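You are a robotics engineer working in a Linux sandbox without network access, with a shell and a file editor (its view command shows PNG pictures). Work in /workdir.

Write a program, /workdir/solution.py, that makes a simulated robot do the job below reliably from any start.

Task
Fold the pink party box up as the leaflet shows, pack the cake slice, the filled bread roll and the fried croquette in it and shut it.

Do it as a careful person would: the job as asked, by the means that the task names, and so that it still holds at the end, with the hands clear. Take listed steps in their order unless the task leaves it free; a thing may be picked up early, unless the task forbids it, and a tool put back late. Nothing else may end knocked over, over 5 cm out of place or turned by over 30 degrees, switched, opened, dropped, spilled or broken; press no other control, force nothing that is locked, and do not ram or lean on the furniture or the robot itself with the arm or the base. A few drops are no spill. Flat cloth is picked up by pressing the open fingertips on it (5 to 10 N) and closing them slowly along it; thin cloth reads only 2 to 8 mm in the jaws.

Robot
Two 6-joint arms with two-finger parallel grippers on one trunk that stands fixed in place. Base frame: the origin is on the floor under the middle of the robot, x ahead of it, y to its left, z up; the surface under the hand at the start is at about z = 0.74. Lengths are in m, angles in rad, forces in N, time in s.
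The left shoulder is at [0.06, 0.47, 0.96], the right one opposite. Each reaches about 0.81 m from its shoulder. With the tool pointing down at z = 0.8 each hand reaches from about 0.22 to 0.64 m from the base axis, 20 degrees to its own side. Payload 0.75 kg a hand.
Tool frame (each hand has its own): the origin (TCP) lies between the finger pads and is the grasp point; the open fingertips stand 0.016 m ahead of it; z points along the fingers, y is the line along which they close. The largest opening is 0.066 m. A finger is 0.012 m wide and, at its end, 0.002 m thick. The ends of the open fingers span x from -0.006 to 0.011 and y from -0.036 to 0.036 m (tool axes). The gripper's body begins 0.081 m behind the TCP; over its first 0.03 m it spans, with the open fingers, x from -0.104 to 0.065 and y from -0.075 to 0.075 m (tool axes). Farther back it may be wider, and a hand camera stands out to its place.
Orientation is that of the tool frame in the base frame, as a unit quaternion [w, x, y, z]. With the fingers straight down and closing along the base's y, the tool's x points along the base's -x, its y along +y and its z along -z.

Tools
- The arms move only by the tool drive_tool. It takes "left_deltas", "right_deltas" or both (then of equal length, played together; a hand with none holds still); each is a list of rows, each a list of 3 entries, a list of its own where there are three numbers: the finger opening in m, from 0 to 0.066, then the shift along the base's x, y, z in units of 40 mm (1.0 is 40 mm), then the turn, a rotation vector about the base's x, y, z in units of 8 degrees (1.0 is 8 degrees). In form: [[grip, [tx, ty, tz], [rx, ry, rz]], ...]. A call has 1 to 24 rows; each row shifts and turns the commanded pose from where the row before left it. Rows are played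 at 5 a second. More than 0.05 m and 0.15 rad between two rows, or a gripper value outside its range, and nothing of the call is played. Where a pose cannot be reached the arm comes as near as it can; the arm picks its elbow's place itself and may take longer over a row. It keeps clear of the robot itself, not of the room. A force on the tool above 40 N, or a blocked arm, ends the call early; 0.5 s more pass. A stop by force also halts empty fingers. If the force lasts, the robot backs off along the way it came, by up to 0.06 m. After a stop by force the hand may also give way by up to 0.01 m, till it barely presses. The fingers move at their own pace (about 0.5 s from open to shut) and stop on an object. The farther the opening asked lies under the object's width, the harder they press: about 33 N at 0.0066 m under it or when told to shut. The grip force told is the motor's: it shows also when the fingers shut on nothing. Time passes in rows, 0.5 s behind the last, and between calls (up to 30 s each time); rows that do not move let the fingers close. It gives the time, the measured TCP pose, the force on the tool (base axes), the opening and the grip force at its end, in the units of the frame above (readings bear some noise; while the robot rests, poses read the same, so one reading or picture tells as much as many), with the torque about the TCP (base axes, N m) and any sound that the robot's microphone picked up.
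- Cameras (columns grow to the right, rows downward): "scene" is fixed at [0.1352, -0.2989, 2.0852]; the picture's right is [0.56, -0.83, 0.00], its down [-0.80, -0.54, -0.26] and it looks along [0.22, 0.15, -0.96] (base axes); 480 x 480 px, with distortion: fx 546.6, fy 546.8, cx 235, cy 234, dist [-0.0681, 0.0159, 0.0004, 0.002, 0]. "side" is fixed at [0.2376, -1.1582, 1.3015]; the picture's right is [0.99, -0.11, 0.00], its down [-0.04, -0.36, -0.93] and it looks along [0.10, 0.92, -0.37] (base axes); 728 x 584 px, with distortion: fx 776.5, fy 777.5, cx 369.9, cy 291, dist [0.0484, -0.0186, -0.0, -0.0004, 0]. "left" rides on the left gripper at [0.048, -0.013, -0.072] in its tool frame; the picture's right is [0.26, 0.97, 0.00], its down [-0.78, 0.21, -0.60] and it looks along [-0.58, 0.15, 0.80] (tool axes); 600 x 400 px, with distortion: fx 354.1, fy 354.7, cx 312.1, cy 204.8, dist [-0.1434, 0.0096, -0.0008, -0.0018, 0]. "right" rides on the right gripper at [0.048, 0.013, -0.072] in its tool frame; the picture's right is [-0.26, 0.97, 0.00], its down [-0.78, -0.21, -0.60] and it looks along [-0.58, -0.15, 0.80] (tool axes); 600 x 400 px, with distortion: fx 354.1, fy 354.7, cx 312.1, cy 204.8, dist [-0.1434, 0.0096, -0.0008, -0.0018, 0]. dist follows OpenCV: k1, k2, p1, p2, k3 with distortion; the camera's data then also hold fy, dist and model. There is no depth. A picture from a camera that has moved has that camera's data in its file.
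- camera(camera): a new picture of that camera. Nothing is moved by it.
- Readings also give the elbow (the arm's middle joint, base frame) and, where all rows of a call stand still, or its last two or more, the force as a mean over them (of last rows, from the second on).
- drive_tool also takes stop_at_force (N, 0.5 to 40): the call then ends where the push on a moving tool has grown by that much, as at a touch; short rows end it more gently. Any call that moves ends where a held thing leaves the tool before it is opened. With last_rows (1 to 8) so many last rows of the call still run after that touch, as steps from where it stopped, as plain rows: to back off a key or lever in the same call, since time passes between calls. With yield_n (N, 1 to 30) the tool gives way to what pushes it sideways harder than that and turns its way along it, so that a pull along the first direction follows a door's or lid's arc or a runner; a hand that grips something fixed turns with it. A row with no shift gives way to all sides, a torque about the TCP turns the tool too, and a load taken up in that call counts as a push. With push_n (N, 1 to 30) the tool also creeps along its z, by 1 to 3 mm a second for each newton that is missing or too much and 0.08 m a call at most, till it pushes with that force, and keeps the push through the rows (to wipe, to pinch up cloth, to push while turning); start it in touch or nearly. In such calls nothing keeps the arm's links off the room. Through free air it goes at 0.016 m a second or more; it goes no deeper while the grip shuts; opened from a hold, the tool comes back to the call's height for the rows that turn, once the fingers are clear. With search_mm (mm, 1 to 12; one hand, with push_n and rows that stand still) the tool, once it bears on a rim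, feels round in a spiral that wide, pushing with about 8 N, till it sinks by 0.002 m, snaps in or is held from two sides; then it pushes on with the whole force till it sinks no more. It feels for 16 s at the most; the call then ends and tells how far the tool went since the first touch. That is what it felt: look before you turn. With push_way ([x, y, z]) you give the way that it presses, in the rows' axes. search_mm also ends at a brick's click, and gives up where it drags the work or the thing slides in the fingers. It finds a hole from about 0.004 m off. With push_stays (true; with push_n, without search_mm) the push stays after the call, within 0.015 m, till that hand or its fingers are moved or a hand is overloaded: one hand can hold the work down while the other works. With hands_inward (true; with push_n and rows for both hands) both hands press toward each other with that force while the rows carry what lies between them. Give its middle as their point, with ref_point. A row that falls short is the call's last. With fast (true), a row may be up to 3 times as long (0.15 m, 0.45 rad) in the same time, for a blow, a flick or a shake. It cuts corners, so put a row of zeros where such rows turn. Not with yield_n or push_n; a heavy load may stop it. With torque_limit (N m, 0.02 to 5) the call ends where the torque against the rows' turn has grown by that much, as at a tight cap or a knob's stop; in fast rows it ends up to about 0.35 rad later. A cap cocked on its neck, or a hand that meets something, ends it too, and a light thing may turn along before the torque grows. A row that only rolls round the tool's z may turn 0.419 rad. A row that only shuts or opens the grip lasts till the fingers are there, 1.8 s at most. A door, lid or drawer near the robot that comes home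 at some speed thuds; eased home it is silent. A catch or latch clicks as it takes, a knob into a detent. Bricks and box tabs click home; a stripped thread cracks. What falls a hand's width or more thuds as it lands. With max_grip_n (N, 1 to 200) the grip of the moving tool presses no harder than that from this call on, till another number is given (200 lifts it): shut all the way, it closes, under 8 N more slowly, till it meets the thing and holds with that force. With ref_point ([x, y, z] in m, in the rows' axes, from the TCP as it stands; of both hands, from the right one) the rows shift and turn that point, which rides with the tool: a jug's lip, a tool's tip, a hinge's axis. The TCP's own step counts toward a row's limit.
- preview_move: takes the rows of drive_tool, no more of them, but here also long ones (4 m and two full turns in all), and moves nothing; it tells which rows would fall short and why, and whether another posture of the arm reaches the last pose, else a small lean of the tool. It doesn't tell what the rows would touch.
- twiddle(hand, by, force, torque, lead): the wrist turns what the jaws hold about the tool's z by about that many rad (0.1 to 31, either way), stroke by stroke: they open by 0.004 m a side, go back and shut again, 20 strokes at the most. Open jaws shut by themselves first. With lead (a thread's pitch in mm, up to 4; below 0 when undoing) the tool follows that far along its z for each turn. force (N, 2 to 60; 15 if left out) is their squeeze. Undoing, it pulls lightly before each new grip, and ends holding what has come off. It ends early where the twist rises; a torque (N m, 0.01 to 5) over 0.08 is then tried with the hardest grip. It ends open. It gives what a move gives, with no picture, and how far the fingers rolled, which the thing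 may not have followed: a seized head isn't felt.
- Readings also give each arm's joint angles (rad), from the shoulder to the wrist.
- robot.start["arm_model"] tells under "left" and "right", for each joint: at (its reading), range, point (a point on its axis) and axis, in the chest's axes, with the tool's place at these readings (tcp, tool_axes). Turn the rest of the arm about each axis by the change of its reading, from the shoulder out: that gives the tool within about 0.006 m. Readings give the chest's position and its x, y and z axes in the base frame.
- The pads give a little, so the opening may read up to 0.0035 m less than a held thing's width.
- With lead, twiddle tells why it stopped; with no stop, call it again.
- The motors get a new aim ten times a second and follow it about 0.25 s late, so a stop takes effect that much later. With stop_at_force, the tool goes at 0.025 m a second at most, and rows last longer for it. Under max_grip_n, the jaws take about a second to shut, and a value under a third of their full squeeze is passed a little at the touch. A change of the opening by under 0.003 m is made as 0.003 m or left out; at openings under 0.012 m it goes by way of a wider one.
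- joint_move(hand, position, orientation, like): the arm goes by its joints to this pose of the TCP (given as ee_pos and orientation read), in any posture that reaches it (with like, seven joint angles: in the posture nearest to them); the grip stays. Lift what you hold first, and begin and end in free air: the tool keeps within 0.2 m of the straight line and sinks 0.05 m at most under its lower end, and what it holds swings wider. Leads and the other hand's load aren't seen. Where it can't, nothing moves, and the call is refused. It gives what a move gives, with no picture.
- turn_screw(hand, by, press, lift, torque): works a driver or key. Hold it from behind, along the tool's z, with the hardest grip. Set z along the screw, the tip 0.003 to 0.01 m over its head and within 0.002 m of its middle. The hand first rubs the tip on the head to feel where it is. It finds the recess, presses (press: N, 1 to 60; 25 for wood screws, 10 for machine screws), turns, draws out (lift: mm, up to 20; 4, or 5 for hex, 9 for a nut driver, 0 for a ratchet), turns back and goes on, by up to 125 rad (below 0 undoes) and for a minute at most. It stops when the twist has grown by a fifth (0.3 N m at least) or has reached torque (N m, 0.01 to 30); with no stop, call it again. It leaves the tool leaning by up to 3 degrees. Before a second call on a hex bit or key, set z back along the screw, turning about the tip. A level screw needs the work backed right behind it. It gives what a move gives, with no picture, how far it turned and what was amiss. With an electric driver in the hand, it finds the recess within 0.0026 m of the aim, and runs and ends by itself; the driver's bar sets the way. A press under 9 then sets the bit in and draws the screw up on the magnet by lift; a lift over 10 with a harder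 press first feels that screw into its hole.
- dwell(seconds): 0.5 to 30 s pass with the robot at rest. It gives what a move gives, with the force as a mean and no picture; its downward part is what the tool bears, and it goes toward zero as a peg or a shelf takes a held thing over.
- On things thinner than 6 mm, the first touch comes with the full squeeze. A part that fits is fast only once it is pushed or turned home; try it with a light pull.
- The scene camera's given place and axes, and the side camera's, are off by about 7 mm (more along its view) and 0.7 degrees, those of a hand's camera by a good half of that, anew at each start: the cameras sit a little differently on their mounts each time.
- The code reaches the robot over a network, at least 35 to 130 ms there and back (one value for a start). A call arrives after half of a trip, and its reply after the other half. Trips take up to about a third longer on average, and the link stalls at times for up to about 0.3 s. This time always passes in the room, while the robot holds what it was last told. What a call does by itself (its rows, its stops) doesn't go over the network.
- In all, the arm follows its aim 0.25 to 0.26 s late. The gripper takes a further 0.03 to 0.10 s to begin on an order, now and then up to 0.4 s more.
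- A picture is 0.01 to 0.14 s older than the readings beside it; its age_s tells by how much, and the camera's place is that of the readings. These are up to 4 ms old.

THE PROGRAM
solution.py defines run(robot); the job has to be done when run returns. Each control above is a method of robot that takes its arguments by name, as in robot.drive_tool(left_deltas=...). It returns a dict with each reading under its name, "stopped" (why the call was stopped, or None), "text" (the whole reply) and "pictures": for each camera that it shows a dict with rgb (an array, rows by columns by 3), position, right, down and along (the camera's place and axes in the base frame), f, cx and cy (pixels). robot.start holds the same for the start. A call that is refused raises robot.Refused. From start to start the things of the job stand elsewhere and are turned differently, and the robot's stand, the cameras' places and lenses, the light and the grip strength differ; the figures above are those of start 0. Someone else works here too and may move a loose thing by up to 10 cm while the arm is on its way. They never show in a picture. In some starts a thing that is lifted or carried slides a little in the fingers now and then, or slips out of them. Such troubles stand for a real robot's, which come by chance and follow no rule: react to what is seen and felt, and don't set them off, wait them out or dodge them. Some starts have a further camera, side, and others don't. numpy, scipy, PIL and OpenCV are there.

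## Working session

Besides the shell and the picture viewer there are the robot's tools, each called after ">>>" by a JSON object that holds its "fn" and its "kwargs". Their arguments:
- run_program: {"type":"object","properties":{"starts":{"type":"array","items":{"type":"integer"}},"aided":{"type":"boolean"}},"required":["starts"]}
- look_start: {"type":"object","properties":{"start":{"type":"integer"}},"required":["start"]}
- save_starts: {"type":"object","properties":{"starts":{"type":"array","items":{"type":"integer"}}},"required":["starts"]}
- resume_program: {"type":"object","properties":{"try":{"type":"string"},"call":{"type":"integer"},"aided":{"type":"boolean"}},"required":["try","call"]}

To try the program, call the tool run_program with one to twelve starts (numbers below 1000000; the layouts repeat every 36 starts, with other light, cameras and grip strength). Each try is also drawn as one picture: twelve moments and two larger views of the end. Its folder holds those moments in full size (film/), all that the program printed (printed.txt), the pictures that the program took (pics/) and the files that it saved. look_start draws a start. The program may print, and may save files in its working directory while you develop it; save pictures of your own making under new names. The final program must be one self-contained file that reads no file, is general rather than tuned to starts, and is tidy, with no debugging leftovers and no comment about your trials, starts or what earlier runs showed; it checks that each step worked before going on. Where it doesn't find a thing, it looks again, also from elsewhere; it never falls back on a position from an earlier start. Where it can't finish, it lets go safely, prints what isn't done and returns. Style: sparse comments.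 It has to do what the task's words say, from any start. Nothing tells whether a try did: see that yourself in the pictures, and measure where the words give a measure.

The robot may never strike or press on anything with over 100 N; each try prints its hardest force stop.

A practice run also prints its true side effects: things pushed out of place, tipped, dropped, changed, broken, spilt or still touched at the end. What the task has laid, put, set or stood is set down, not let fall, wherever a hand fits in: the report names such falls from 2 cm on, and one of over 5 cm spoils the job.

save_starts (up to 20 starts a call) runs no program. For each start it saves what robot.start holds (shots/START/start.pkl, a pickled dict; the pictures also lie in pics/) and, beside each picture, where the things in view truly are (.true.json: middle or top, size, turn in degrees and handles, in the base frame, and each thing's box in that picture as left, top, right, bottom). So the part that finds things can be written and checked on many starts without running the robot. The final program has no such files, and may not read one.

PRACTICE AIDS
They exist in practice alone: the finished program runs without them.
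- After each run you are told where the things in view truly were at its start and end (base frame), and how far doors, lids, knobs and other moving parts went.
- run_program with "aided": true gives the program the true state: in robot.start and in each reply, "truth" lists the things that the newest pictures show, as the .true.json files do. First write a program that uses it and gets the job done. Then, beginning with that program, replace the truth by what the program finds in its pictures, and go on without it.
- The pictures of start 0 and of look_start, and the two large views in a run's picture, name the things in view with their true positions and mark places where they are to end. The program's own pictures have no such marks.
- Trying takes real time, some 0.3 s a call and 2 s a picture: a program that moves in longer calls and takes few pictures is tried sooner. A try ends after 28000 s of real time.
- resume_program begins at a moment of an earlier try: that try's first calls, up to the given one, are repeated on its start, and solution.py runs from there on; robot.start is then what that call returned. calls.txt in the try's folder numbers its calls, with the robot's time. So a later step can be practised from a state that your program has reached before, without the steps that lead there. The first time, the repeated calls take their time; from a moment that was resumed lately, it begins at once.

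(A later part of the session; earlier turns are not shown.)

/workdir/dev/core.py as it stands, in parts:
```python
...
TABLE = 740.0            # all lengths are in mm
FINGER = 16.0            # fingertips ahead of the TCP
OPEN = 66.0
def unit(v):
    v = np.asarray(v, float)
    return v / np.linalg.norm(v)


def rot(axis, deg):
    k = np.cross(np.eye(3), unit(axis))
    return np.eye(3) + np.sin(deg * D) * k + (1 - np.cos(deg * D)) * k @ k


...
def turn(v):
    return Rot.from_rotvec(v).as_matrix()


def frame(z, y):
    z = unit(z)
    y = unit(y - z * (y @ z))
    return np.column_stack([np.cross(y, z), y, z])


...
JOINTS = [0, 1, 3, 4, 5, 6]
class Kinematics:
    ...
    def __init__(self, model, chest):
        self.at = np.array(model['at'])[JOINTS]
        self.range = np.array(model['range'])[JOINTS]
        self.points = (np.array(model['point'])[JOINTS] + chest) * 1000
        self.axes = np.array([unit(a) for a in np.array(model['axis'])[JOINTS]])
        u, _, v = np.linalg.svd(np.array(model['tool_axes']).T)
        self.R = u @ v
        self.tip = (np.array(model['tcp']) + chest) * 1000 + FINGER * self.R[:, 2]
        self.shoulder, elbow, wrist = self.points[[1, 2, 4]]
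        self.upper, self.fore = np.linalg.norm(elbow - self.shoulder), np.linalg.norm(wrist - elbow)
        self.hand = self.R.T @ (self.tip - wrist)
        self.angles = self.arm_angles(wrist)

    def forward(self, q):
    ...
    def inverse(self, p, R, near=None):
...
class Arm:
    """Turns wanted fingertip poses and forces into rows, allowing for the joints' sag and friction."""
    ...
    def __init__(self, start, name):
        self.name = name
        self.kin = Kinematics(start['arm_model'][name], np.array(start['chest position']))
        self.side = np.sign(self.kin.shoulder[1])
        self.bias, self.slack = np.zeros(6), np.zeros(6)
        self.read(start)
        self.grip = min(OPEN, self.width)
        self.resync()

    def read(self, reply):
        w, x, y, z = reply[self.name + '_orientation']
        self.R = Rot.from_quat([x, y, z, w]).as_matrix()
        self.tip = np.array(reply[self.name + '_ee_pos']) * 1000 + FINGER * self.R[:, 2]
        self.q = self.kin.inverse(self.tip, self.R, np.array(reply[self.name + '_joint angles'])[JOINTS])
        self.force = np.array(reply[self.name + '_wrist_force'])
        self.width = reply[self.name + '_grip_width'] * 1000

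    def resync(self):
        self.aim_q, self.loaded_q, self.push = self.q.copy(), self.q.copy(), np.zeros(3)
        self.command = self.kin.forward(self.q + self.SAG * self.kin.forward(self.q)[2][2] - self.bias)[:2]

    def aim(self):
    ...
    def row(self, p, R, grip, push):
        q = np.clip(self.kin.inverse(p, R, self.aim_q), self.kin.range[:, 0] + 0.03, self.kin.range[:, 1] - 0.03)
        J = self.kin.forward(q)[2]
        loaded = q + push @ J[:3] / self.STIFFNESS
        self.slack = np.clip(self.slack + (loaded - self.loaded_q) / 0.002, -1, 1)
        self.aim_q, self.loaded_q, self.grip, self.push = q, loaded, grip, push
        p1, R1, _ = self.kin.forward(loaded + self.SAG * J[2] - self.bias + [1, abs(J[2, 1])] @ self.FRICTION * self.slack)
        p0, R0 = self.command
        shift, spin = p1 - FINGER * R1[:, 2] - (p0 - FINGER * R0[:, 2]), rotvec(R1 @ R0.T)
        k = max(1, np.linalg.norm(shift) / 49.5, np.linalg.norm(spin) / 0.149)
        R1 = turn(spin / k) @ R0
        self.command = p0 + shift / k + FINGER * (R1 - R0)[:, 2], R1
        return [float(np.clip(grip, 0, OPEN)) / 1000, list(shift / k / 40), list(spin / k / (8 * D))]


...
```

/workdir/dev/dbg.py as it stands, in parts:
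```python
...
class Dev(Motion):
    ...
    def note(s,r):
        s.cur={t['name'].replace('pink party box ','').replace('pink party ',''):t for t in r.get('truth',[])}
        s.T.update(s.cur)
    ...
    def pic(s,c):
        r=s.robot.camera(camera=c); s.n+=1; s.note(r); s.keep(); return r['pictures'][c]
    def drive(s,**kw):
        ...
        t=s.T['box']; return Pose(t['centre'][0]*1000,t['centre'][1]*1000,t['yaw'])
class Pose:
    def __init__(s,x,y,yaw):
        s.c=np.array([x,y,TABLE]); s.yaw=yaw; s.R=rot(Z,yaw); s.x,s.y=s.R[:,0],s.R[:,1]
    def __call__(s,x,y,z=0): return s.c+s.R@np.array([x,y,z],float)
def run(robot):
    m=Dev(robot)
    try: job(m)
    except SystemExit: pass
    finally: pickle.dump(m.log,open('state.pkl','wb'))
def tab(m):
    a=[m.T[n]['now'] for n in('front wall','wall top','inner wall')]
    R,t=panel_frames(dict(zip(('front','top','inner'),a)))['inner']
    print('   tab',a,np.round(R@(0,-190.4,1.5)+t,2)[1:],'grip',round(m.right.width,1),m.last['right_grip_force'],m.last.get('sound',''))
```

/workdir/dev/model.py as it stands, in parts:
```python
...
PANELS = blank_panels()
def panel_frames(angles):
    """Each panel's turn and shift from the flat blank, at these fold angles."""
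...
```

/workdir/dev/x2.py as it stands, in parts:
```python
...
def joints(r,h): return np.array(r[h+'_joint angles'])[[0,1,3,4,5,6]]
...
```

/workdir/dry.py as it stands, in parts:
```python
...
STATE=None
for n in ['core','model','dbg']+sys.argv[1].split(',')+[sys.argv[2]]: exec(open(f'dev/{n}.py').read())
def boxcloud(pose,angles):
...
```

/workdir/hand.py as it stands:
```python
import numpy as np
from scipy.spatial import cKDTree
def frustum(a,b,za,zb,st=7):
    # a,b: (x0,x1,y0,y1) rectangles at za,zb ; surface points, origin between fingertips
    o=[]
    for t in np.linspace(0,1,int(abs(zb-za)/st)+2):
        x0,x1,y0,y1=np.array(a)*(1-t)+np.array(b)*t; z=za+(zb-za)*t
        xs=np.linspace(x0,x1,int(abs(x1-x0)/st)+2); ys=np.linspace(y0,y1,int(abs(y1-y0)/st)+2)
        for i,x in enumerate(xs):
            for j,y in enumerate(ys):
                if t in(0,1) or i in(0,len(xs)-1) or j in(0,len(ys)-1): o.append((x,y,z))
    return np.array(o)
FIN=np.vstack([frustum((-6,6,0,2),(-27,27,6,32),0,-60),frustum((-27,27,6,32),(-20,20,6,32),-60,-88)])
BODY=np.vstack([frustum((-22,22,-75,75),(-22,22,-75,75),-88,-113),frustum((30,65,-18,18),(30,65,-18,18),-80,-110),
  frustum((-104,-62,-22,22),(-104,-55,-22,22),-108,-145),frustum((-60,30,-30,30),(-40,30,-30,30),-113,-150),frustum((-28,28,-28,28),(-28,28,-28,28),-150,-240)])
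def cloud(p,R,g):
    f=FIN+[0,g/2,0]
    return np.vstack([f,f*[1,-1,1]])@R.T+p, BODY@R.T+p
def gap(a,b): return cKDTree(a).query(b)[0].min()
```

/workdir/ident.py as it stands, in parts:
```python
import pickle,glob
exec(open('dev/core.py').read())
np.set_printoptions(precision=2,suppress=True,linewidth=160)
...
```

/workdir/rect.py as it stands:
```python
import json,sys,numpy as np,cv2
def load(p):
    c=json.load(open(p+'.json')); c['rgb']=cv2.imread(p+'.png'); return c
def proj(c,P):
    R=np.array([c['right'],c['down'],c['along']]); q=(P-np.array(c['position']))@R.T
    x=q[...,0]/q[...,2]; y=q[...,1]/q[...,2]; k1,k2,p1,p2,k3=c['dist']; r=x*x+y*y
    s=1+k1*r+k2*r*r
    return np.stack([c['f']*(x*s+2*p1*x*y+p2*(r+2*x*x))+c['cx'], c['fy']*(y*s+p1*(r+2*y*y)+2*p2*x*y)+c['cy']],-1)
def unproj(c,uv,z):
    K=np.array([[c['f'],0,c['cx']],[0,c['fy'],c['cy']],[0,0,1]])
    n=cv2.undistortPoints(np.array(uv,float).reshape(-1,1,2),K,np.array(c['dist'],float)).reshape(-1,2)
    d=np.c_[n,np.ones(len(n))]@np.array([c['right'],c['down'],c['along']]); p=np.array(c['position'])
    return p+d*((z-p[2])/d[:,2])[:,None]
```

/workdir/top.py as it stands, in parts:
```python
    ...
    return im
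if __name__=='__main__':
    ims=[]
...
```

View /workdir/v/a.png

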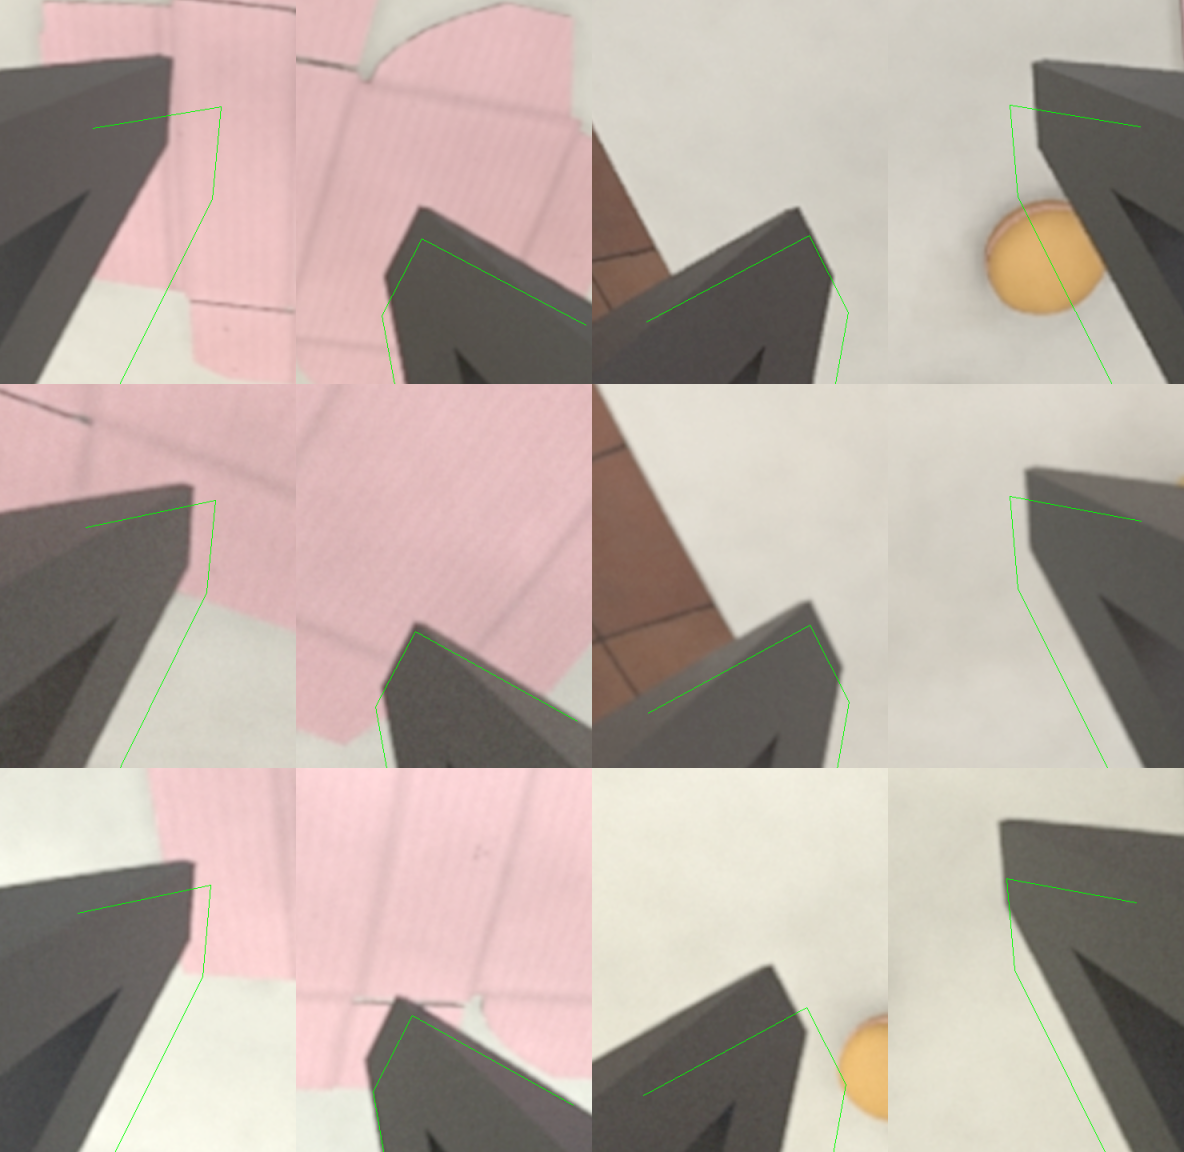

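```bash
cd /workdir && cat > fg2.py <<'E'
from rect import *
import pickle
from scipy.spatial.transform import Rotation as Rot
np.set_printoptions(precision=2,suppress=True)
out={}
for side,sg in(('left',1),('right',-1)):
  for k in range(36):
    st=pickle.load(open(f'shots/{k}/start.pkl','rb')); c=load(f'shots/{k}/pics/000_{side}')
    w,x,y,z=st[side+'_orientation']; R=Rot.from_quat([x,y,z,w]).as_matrix(); p=np.array(st[side+'_ee_pos'])
    g=cv2.GaussianBlur(c['rgb'].max(2).astype(np.float32),(0,0),0.7)
    for s in(-1,1):
      for nm,x0,ends in(('up',9,((19,37,-14),(-3,33,16))),('low',-3,((-13,36,-14),(9,33,16)))):
        P=np.array([(x0,33,16),*ends])*[1,s,1]/1000
        a,b,e=proj(c,P@R.T+p); u=lambda v:v/np.linalg.norm(v)
        d=u(u(a-b)+u(a-e))
        x0_,y0_=np.round(a).astype(int)-22; win=cv2.resize(g[y0_:y0_+45,x0_:x0_+45],None,fx=4,fy=4)
        lo,hi=np.percentile(win,5),np.percentile(win,90)
        if hi<lo*2.2: continue
        yy,xx=np.nonzero(win<(lo+hi)/2); i=np.argmax(xx*d[0]+yy*d[1]); uv=(np.array([xx[i],yy[i]])+0.5)/4-0.5+[x0_,y0_]
        if np.abs(uv-a).max()>20: continue
        q=unproj(c,[uv],0)[0]; o=R.T@(np.array(c['position'])-p)*1000; r=R.T@(q-np.array(c['position']))
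        out.setdefault((s*sg,nm),[]).append((o+r*(16-o[2])/r[2])*[1,sg,1])
for k,v in out.items(): print(k,len(v),np.median(v,0),np.std(v,0))
E
python3 fg2.py
```

```text
(1, 'up') 67 [ 8.56 32.11 16.  ] [2.33 2.27 0.  ]
(1, 'low') 66 [-1.25 32.02 16.  ] [2.35 2.46 0.  ]
(-1, 'up') 60 [  8.87 -33.43  16.  ] [2.3 2.2 0. ]
(-1, 'low') 55 [ -1.41 -33.    16.  ] [2.42 2.28 0.  ]
```

```bash
cd /workdir && python3 - <<'E'
s=open('dev/core.py').read()
s=s.replace("FINGER = 16.0            # fingertips ahead of the TCP","TIP = np.array([2.7, 0, 16.3])      # the point between the fingertips, in the tool frame")
s=s.replace("* 1000 + FINGER * self.R[:, 2]\n        self.shoulder","* 1000 + self.R @ TIP\n        self.shoulder")
s=s.replace("""        self.bias, self.slack = np.zeros(6), np.zeros(6)""","""        self.offset = np.zeros(6)       # true joint angles less the read ones
        self.bias, self.slack = np.zeros(6), np.zeros(6)""")
s=s.replace("""        self.R = Rot.from_quat([x, y, z, w]).as_matrix()
        self.tip = np.array(reply[self.name + '_ee_pos']) * 1000 + FINGER * self.R[:, 2]
        self.q = self.kin.inverse(self.tip, self.R, np.array(reply[self.name + '_joint angles'])[JOINTS])
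""","""        R = Rot.from_quat([x, y, z, w]).as_matrix()
        tip = np.array(reply[self.name + '_ee_pos']) * 1000 + R @ TIP
        self.q = self.kin.inverse(tip, R, np.array(reply[self.name + '_joint angles'])[JOINTS]) + self.offset
        self.tip, self.R, _ = self.kin.forward(self.q)
""")
s=s.replace("""self.kin.forward(self.q)[2][2] - self.bias)[:2]
""","""self.kin.forward(self.q)[2][2] - self.bias - self.offset)[:2]

    def correct(self, offset):
        change, self.offset = offset - self.offset, offset.copy()
        self.q, self.aim_q, self.loaded_q = self.q + change, self.aim_q + change, self.loaded_q + change
        self.tip, self.R, _ = self.kin.forward(self.q)
""")
s=s.replace("self.SAG * J[2] - self.bias + [1,","self.SAG * J[2] - self.bias - self.offset + [1,")
s=s.replace("p1 - FINGER * R1[:, 2] - (p0 - FINGER * R0[:, 2])","p1 - p0 - (R1 - R0) @ TIP")
s=s.replace("FINGER * (R1 - R0)[:, 2]","(R1 - R0) @ TIP")
assert 'FINGER' not in s
open('dev/core.py','w').write(s)
s=open('dev/dbg.py').read()
a=s.index('class Pose');b=s.index('def run(')
open('dev/dbg.py','w').write(s[:a]+s[b:])
open('dev/model.py','a').write('''

class Pose:
    """Where the blank lies; called with a point in the blank's axes, it gives that point in the base frame."""

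    def __init__(self, x, y, yaw):
        self.c, self.yaw, self.R = np.array([x, y, TABLE]), yaw, rot(Z, yaw)
        self.x, self.y = self.R[:, 0], self.R[:, 1]

    def __call__(self, x, y, z=0):
        return self.c + self.R @ np.array([x, y, z], float)
''')
E
grep -n FINGER dev/plan.py dev/ops.py dev/dbg.py hand.py
cat > dev/see.py <<'E'
CREASES = list(PANELS)[1:]


def outline_samples(spacing=6):
    """Points along every panel's outline: its number, the point, and the way out of the panel there."""
    rows = []
    for number, (_, _, _, outline) in enumerate(PANELS.values()):
        corners = np.array(outline, float)
        sense = np.sign(cv2.contourArea(corners.astype(np.float32), True))
        for a, b in zip(corners, np.roll(corners, -1, 0)):
            n, (dx, dy) = int(np.linalg.norm(b - a) / spacing), unit(b - a)
            rows += [(number, *(a + (b - a) * (i + 0.5) / n), dy * sense, -dx * sense) for i in range(n)]
    rows = np.array(rows)
    return rows[:, 0].astype(int), np.c_[rows[:, 1:3], 0 * rows[:, 0]], np.c_[rows[:, 3:], 0 * rows[:, 0]]


PANEL_OF, EDGE_POINTS, EDGE_OUT = outline_samples()


def sample(image, pixels):
    pixels = pixels.astype(np.float32)
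    return cv2.remap(image, pixels[..., 0], pixels[..., 1], cv2.INTER_LINEAR, borderMode=cv2.BORDER_REPLICATE)


class Picture:
    def __init__(self, name, data, arm=None):
        self.name, self.arm = name, arm
        self.rgb = cv2.GaussianBlur(data['rgb'].astype(np.float32), (0, 0), 0.7) + 4
        r, g, b = self.rgb.transpose(2, 0, 1)
        self.light = (r + g + b) / 3
        self.light /= np.percentile(self.light, 85)
        self.pink = (r + 1.7 * b - 2.7 * g) / (r + g + b) * 3
        self.size = np.array(r.shape[::-1])
        self.K = np.array([[data['f'], 0, data['cx']], [0, data.get('fy', data['f']), data['cy']], [0, 0, 1]])
        self.dist = np.array(data.get('dist', np.zeros(5)), float)
        self.mount = np.array(data['position']) * 1000, frame(np.array(data['along']), np.array(data['down']))
        if arm:
            self.q = arm.q - arm.offset
            p, R, _ = arm.kin.forward(self.q)
            self.mount = R.T @ (self.mount[0] - p), R.T @ self.mount[1]

    def place(self, error, offset=None):
        """Put the camera where it truly is, given the errors of its mount and of the arm's joints."""
        p, R = self.arm.kin.forward(self.q + offset)[:2] if self.arm else (np.zeros(3), np.eye(3))
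        self.tool = p, R
        self.p, self.R = p + R @ (self.mount[0] + error[:3]), R @ turn(error[3:]) @ self.mount[1]

    def project(self, points):
        local = (points - self.p) @ self.R
        xy = local[..., :2] / np.maximum(local[..., 2:], 1)
        xy /= np.maximum(1, np.linalg.norm(xy, axis=-1, keepdims=True) / 1.5)
        x, y = xy[..., 0], xy[..., 1]
        k1, k2, p1, p2, k3 = self.dist
        r = x * x + y * y
        radial = 1 + r * (k1 + r * (k2 + r * k3))
        return np.stack([x * radial + 2 * p1 * x * y + p2 * (r + 2 * x * x),
                         y * radial + p1 * (r + 2 * y * y) + 2 * p2 * x * y], -1) * self.K[[0, 1], [0, 1]] + self.K[:2, 2]

    def locate(self, pixels, height):
        """The points at this height above the table that these pixels show."""
        xy = cv2.undistortPoints(np.reshape(pixels, (-1, 1, 2)).astype(float), self.K, self.dist)[:, 0]
        rays = np.c_[xy, np.ones(len(xy))] @ self.R.T
        return self.p + rays * (TABLE + height - self.p[2]) / rays[:, 2:]

    def shows(self, pixels, border=4):
        return ((pixels > border) & (pixels < self.size - 1 - border)).all(-1)

    def edges(self, pixels, normals, reach):
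        """How far out along each normal the card ends against the table, and whether it does so clearly."""
        steps = np.arange(-reach - 5, reach + 6)
        line = pixels[:, None] + normals[:, None] * steps[:, None]
        pink, light = sample(self.pink, line), sample(self.light, line)
        n = len(steps) - 10
        def part(values, *offsets):
            return np.mean([values[:, 5 + k:5 + k + n] for k in offsets], 0)
        drop = part(pink, -3, -2, -1) - part(pink, 1, 2, 3)
        good = (drop > 0.17) & (part(pink, -3, -2) > 0.15) & (np.minimum(part(light, 3, 4), part(light, 5)) > 0.45)
        good &= self.shows(line[:, 5:-5], 5)
        best = np.argmax(good * drop * (1 - 0.5 * np.abs(steps[5:-5]) / reach), 1)
        near = np.clip(best[:, None] + np.arange(2, 9), 0, len(steps) - 1)
        slope = np.maximum(-np.diff(np.take_along_axis(pink, near, 1)), 0) ** 2 + 1e-9
        return steps[5 + best] + slope @ np.arange(-2.5, 3) / slope.sum(1), good[np.arange(len(best)), best]


class Estimate:
    """The blank's pose and fold angles with the errors of the cameras and joints, in one Kalman filter."""
    BOX, FOLDS = np.arange(3), np.arange(3, 18)
    CAMERA = {'scene': np.arange(18, 24), 'left': np.arange(24, 30), 'right': np.arange(30, 36)}
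    OFFSET = {'left': np.arange(36, 42), 'right': np.arange(42, 48)}
    DELTA = np.r_[np.full(18, 0.1), np.tile([0.1] * 3 + [1e-4] * 3, 3), np.full(12, 1e-4)]

    def __init__(self):
        self.x = np.zeros(48)
        self.P = np.diag(np.r_[500, 500, 90, [0.5] * 15, 7, 7, 12, [0.7 * D] * 3, ([2.5] * 3 + [0.4 * D] * 3) * 2,
                               np.array([1, 1, 1, 2, 2, 3] * 2) * D] ** 2)

    @property
    def box(self):
        return Pose(*self.x[self.BOX])

    @property
    def angles(self):
        return dict(zip(CREASES, self.x[self.FOLDS]))

    def put(self, index, values, spread):
        self.x[index] = values
        self.P[index], self.P[:, index] = 0, 0
        self.loosen(index, spread)

    def loosen(self, index, spread):
        self.P[index, index] += np.square(spread)

    def fold(self, angles, spread=5):
        self.put(self.FOLDS[[CREASES.index(name) for name in angles]], list(angles.values()), spread)

    def place(self, picture, x=None):
        x = self.x if x is None else x
        picture.place(x[self.CAMERA[picture.name]], x[self.OFFSET[picture.name]] if picture.arm else None)
        return picture

    def frames(self, x):
        box = Pose(*x[self.BOX])
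        R, t = map(np.array, zip(*panel_frames(dict(zip(CREASES, x[self.FOLDS]))).values()))
        return box.R @ R, t @ box.R.T + box.c

    def silhouette(self, picture, x):
        """The mask of the card's faces, and their outline samples (in the blank's axes) that lie on its rim."""
        R, t = self.frames(x)
        local = EDGE_POINTS + Z * 3 * (np.einsum('ni,ni->n', R[:, :, 2], self.place(picture, x).p - t) > 1.5)[PANEL_OF, None]
        R, t = R[PANEL_OF], t[PANEL_OF]
        points = np.einsum('nij,nj->ni', R, local) + t
        pixels = picture.project(points)
        mask = np.zeros(picture.size[::-1], np.uint8)
        for number in range(len(PANELS)):
            cv2.fillPoly(mask, [np.round(pixels[PANEL_OF == number] * 8).astype(np.int32)], 1, shift=3)
        out, along = (picture.project(points + np.einsum('nij,nj->ni', R, way)) - pixels for way in (EDGE_OUT, np.cross(Z, EDGE_OUT)))
        normals = along[:, ::-1] * [1, -1] / (np.linalg.norm(along, axis=1, keepdims=True) + 1e-9)
        normals *= np.sign(np.sum(normals * out, 1, keepdims=True))
        scale = picture.K[0, 0] / np.linalg.norm(points - picture.p, axis=1)
        steps = np.c_[-2 - scale, -4 - scale, 2 + 2 * scale, 3 + 4 * scale, 4 + 7 * scale]
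        cover = sample(mask, pixels[:, None] + normals[:, None] * steps[..., None])
        rim = np.nonzero(picture.shows(pixels) & (cover == [1, 1, 0, 0, 0]).all(1))[0]
        return mask, rim, local[rim], normals[rim], scale[rim]

    def update(self, x, predict, measured, weights, active):
        """One step of the iterated filter from x; gives the new state and its covariance."""
        now, J = predict(x), np.zeros((len(measured), len(x)))
        for i in active:
            J[:, i] = (predict(x + np.eye(len(x))[i] * self.DELTA[i]) - now) / self.DELTA[i]
        P = np.linalg.inv(np.linalg.inv(self.P) + J.T * weights @ J)
        return self.x + P @ (J.T * weights) @ (measured - now + J @ (x - self.x)), P

    def fit(self, picture, reaches):
        """Fit the card's rim to the picture. Gives the state, its covariance, and which rim samples agree or disagree."""
        x, P = self.x, self.P
        active = np.r_[self.BOX, self.FOLDS, self.CAMERA[picture.name], self.OFFSET.get(picture.name, self.BOX[:0])]
        for reach in reaches:
            _, rim, local, normals, scale = self.silhouette(picture, x)
            if len(rim) < 8:
                return self.x, self.P, rim[:0], rim
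            def pixels(x):
                R, t = self.frames(x)
                return self.place(picture, x).project(np.einsum('nij,nj->ni', R[PANEL_OF[rim]], local) + t[PANEL_OF[rim]])
            def predict(x):
                return np.sum(pixels(x) * normals, 1)
            start = pixels(x)
            miss, found = picture.edges(start, normals, reach)
            noise = 0.4 + 0.5 * scale
            weights = found / (3 * noise + reach / 2 - 1) ** 2 / (1 + (miss / (noise + reach / 3)) ** 2) ** 2
            x, P = self.update(x, predict, predict(x) + miss, weights, active)
        lit = sample(picture.light, start[:, None] + normals[:, None] * np.array([[-3], [5]])).min(1) > 0.45
        agree = found & (np.abs(miss) < 2 * noise)
        self.debug = start, normals, miss, found, agree, lit, rim, scale
        return x, P, rim[agree], rim[lit & ~agree]

    def fit_fingers(self, picture):
        """Find the camera's mount from the corners of the open fingertips."""
        corners = np.array([[6.0, -33.4, -0.3], [5.9, 32.1, -0.3]]) * [1, picture.arm.side, 1]
        def predict(x):
            p, R = self.place(picture, x).tool
            return picture.project(corners @ R.T + p).ravel()
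        pixels, (p, R) = predict(self.x).reshape(2, 2), picture.tool
        for i, corner in enumerate(corners):
            way = sum(unit(pixels[i] - picture.project(R @ (corner + d) + p)) for d in ((10, 4 * np.sign(corner[1]), -30), (-12, 0, 0)))
            grid = pixels[i] + np.stack(np.meshgrid(*[np.arange(-30, 30, 0.25)] * 2), -1)
            light = sample(picture.rgb.max(2), grid)
            dark, bright = np.percentile(light, (5, 90))
            points = grid[light < (dark + bright) / 2]
            tip = points[np.argmax(points @ way)]
            if bright < 2 * dark or np.abs(tip - pixels[i]).max() > 28:
                return False
            pixels[i] = tip
        if abs(np.linalg.norm(pixels[1] - pixels[0]) / np.linalg.norm(np.diff(predict(self.x).reshape(2, 2), axis=0)) - 1) > 0.09:
            return False
        x = self.x
        for _ in range(2):
            x, P = self.update(x, predict, pixels.ravel(), np.ones(4), self.CAMERA[picture.name])
        self.x, self.P = x, P
        return True

    def search(self, picture, yaws, radius=np.inf):
        """The pose at which the card's shape best covers what is pink, found in a plan view at 4 mm a pixel."""
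        grid = np.stack(np.meshgrid(np.arange(-200, 1100, 4.0), np.arange(-800, 1000, 4.0), [TABLE + 3], indexing='ij'), -1)[:, :, 0]
        pixels = self.place(picture).project(grid)
        pink = sample(picture.pink, pixels) > 0.17
        votes = np.where(pink, 1.0, -1.0 * (sample(picture.light, pixels) > 0.45)) * picture.shows(pixels)
        centre = self.x[:2] if radius < np.inf else np.array([400, 100])
        i, j = np.round((centre - grid[0, 0, :2]) / 4).astype(int)
        best = []
        for yaw in yaws:
            x = np.r_[grid[i, j, :2], yaw, self.x[3:]]
            shape = sample(self.silhouette(picture, x)[0], pixels[i - 80:i + 81, j - 80:j + 81])
            score = cv2.matchTemplate(votes.astype(np.float32), shape.astype(np.float32), cv2.TM_CCORR) / shape.sum()
            score[np.linalg.norm(grid[80:-80, 80:-80, :2] - centre, axis=2) > radius] = -1
            best.append((score.max(), *grid[80:-80, 80:-80].reshape(-1, 3)[score.argmax(), :2], yaw))
        return max(best)
E
cat > vt.py <<'E'
import sys,pickle,json,glob,time
STATE=None
for n in ['core','model','see']: exec(open(f'dev/{n}.py').read())
np.set_printoptions(precision=1,suppress=True,linewidth=160)
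def draw(E,pic,x=None,k=1):
    im=cv2.resize(np.clip(pic.rgb[...,::-1],0,255).astype(np.uint8),None,fx=k,fy=k,interpolation=cv2.INTER_CUBIC)
    start,normals,miss,found,agree,lit,rim,scale=E.debug
    for p,n,m_,f,a,l in zip(start,normals,miss,found,agree,lit):
        cv2.circle(im,tuple(np.round(((p+0.5)*k-0.5)*8).astype(int)),10,(0,200,0) if a else (0,0,255) if l else (255,128,0),-1,cv2.LINE_AA,3)
    return im
def truth(d):
    T={}
    for f in glob.glob(d+'/*.true.json'):
        j=json.load(open(f))
        for t in (j if isinstance(j,list) else j['things']): T[t['name']]=t
    return T
if __name__=='__main__':
  ims=[]
  for k in map(int,sys.argv[1:]):
    st=pickle.load(open(f'shots/{k}/start.pkl','rb')); E=Estimate(); t0=time.time()
    arms={n:Arm(st,n) for n in('left','right')}
    sc=Picture('scene',st['pictures']['scene']); s=E.search(sc,range(-180,180,4)); E.put(E.BOX,s[1:],(25,25,3)); t1=time.time()
    E.x,E.P,a,b=E.fit(sc,(6,4,3,2,2)); im=draw(E,sc); tb=truth(f'shots/{k}/pics')['pink party box']; tb=np.r_[np.array(tb['centre'][:2])*1000,tb['yaw']]
    o=f'{k:2d} score {s[0]:.2f} {len(a)}/{len(b)} err {E.x[:3]-tb}'
    for n in('right','left'):
        p=Picture(n,st['pictures'][n],arms[n]); ok=E.fit_fingers(p); o+=f' {n[0]}{int(ok)} {E.x[E.CAMERA[n]][:3]}'
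    x,P,a,b=E.fit(p,(50,35,20,12,8,5,4,3)); E.place(p,x)
    o+=f' {len(a)}/{len(b)} err {x[:3]-tb} dq {x[E.OFFSET["left"]]/D} tip {p.tool[0]-arms["left"].tip+np.r_[tb[:2]-x[:2],0]}'
    print(o); ims.append(np.hstack([cv2.resize(im,(400,400)),draw(E,p)]))
  print(t1-t0,time.time()-t1)
  if len(ims)<=6: cv2.imwrite('v/a.png',np.vstack([np.hstack(ims[i:i+2]) for i in range(0,len(ims),2)]))
E
python3 vt.py 0 1 3 25 27 34
```

```text
 0 score 0.67 188/4 err [ 11.9 -17.8  -0. ] r1 [-3.1 -1.4  3.9] l1 [-3.6  3.7  5.1] 184/10 err [ 4.1 -5.1  0.1] dq [-0.  -0.  -0.1  0.2 -0.4 -0.3] tip [-4.   3.3  0.9]
 1 score 0.62 190/6 err [ 7.  -5.8  0.1] r1 [-1.  -1.2  1.5] l1 [-0.2  1.4  3.4] 106/7 err [2.  2.1 0. ] dq [-0.   0.2 -0.1 -2.4  0.4  2.3] tip [ 3.6  5.2 -0.7]
 3 score 0.63 191/22 err [ 1.6 10.6 -1. ] r0 [0. 0. 0.] l0 [0. 0. 0.] 91/30 err [ 8.9 14.  -1.1] dq [ 0.1 -0.8 -0.5 -4.2  0.8  2. ] tip [ 1.9 -3.2  8.9]
25 score 0.87 149/5 err [15.7  4.3  0.1] r1 [-4.9  1.   2.6] l1 [ 0.7  1.7 -0.4] 133/4 err [11.2 -0.6  0.4] dq [ 0.2  0.  -0.1 -1.1 -2.2 -4.1] tip [-2.1 -1.1  0.4]
27 score 0.84 178/2 err [18.8 -7.6 -0.4] r1 [ 1.  -0.1 -6.3] l1 [ 1.8 -0.5  0.3] 101/95 err [14.2 -1.1 -0.3] dq [ 0.4  0.1 -0.2 -5.5 -1.6 -3.2] tip [4.3 7.6 1.6]
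34 score 0.62 123/7 err [ -7.4 -16.1  -0.6] r1 [-0.6 -0.1 -3. ] l1 [-2.6  1.4  2.4] 99/6 err [-10.2  -4.8  -0.5] dq [ 0.4  0.1  0.1 -0.4  1.4 -2. ] tip [ 5.2  8.3 -1. ]
0.43657732009887695 0.3690345287322998
```

```bash
cd /workdir; ls; wc -l dev/*.py; cat build.py
```

```text
an1.py
build.py
dev
dry.py
fg.py
fg2.py
fmap.py
hand.py
ident.py
mont.py
pics
pk.py
r1.py
rect.py
runs
shots
solution.py
start0
top.py
v
vt.py
  229 dev/core.py
   54 dev/dbg.py
   22 dev/e1.py
   14 dev/e10.py
   12 dev/e11.py
   19 dev/e2.py
   22 dev/e3.py
   23 dev/e4.py
   20 dev/e5.py
   17 dev/e6.py
   13 dev/e7.py
   15 dev/e8.py
   17 dev/e9.py
   25 dev/kin.py
   51 dev/model.py
  271 dev/ops.py
  112 dev/plan.py
  216 dev/see.py
    3 dev/t.py
   70 dev/x0.py
  118 dev/x1.py
  131 dev/x2.py
 1474 total
import sys,glob,pickle,base64
# build.py lib exp [run call]
st=None
if len(sys.argv)>3:
    d=sorted(glob.glob(f'runs/{sys.argv[3]}*'))[0]
    f=glob.glob(d+'/**/state.pkl',recursive=True)[0]
    st=base64.b64encode(pickle.dumps(pickle.load(open(f,'rb'))[int(sys.argv[4])])).decode()
src=f'STATE={st!r}\n'+''.join(open(f'dev/{n}.py').read() for n in sys.argv[1].split(',')+[sys.argv[2]])
compile(src,'solution.py','exec'); open('solution.py','w').write(src)
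```

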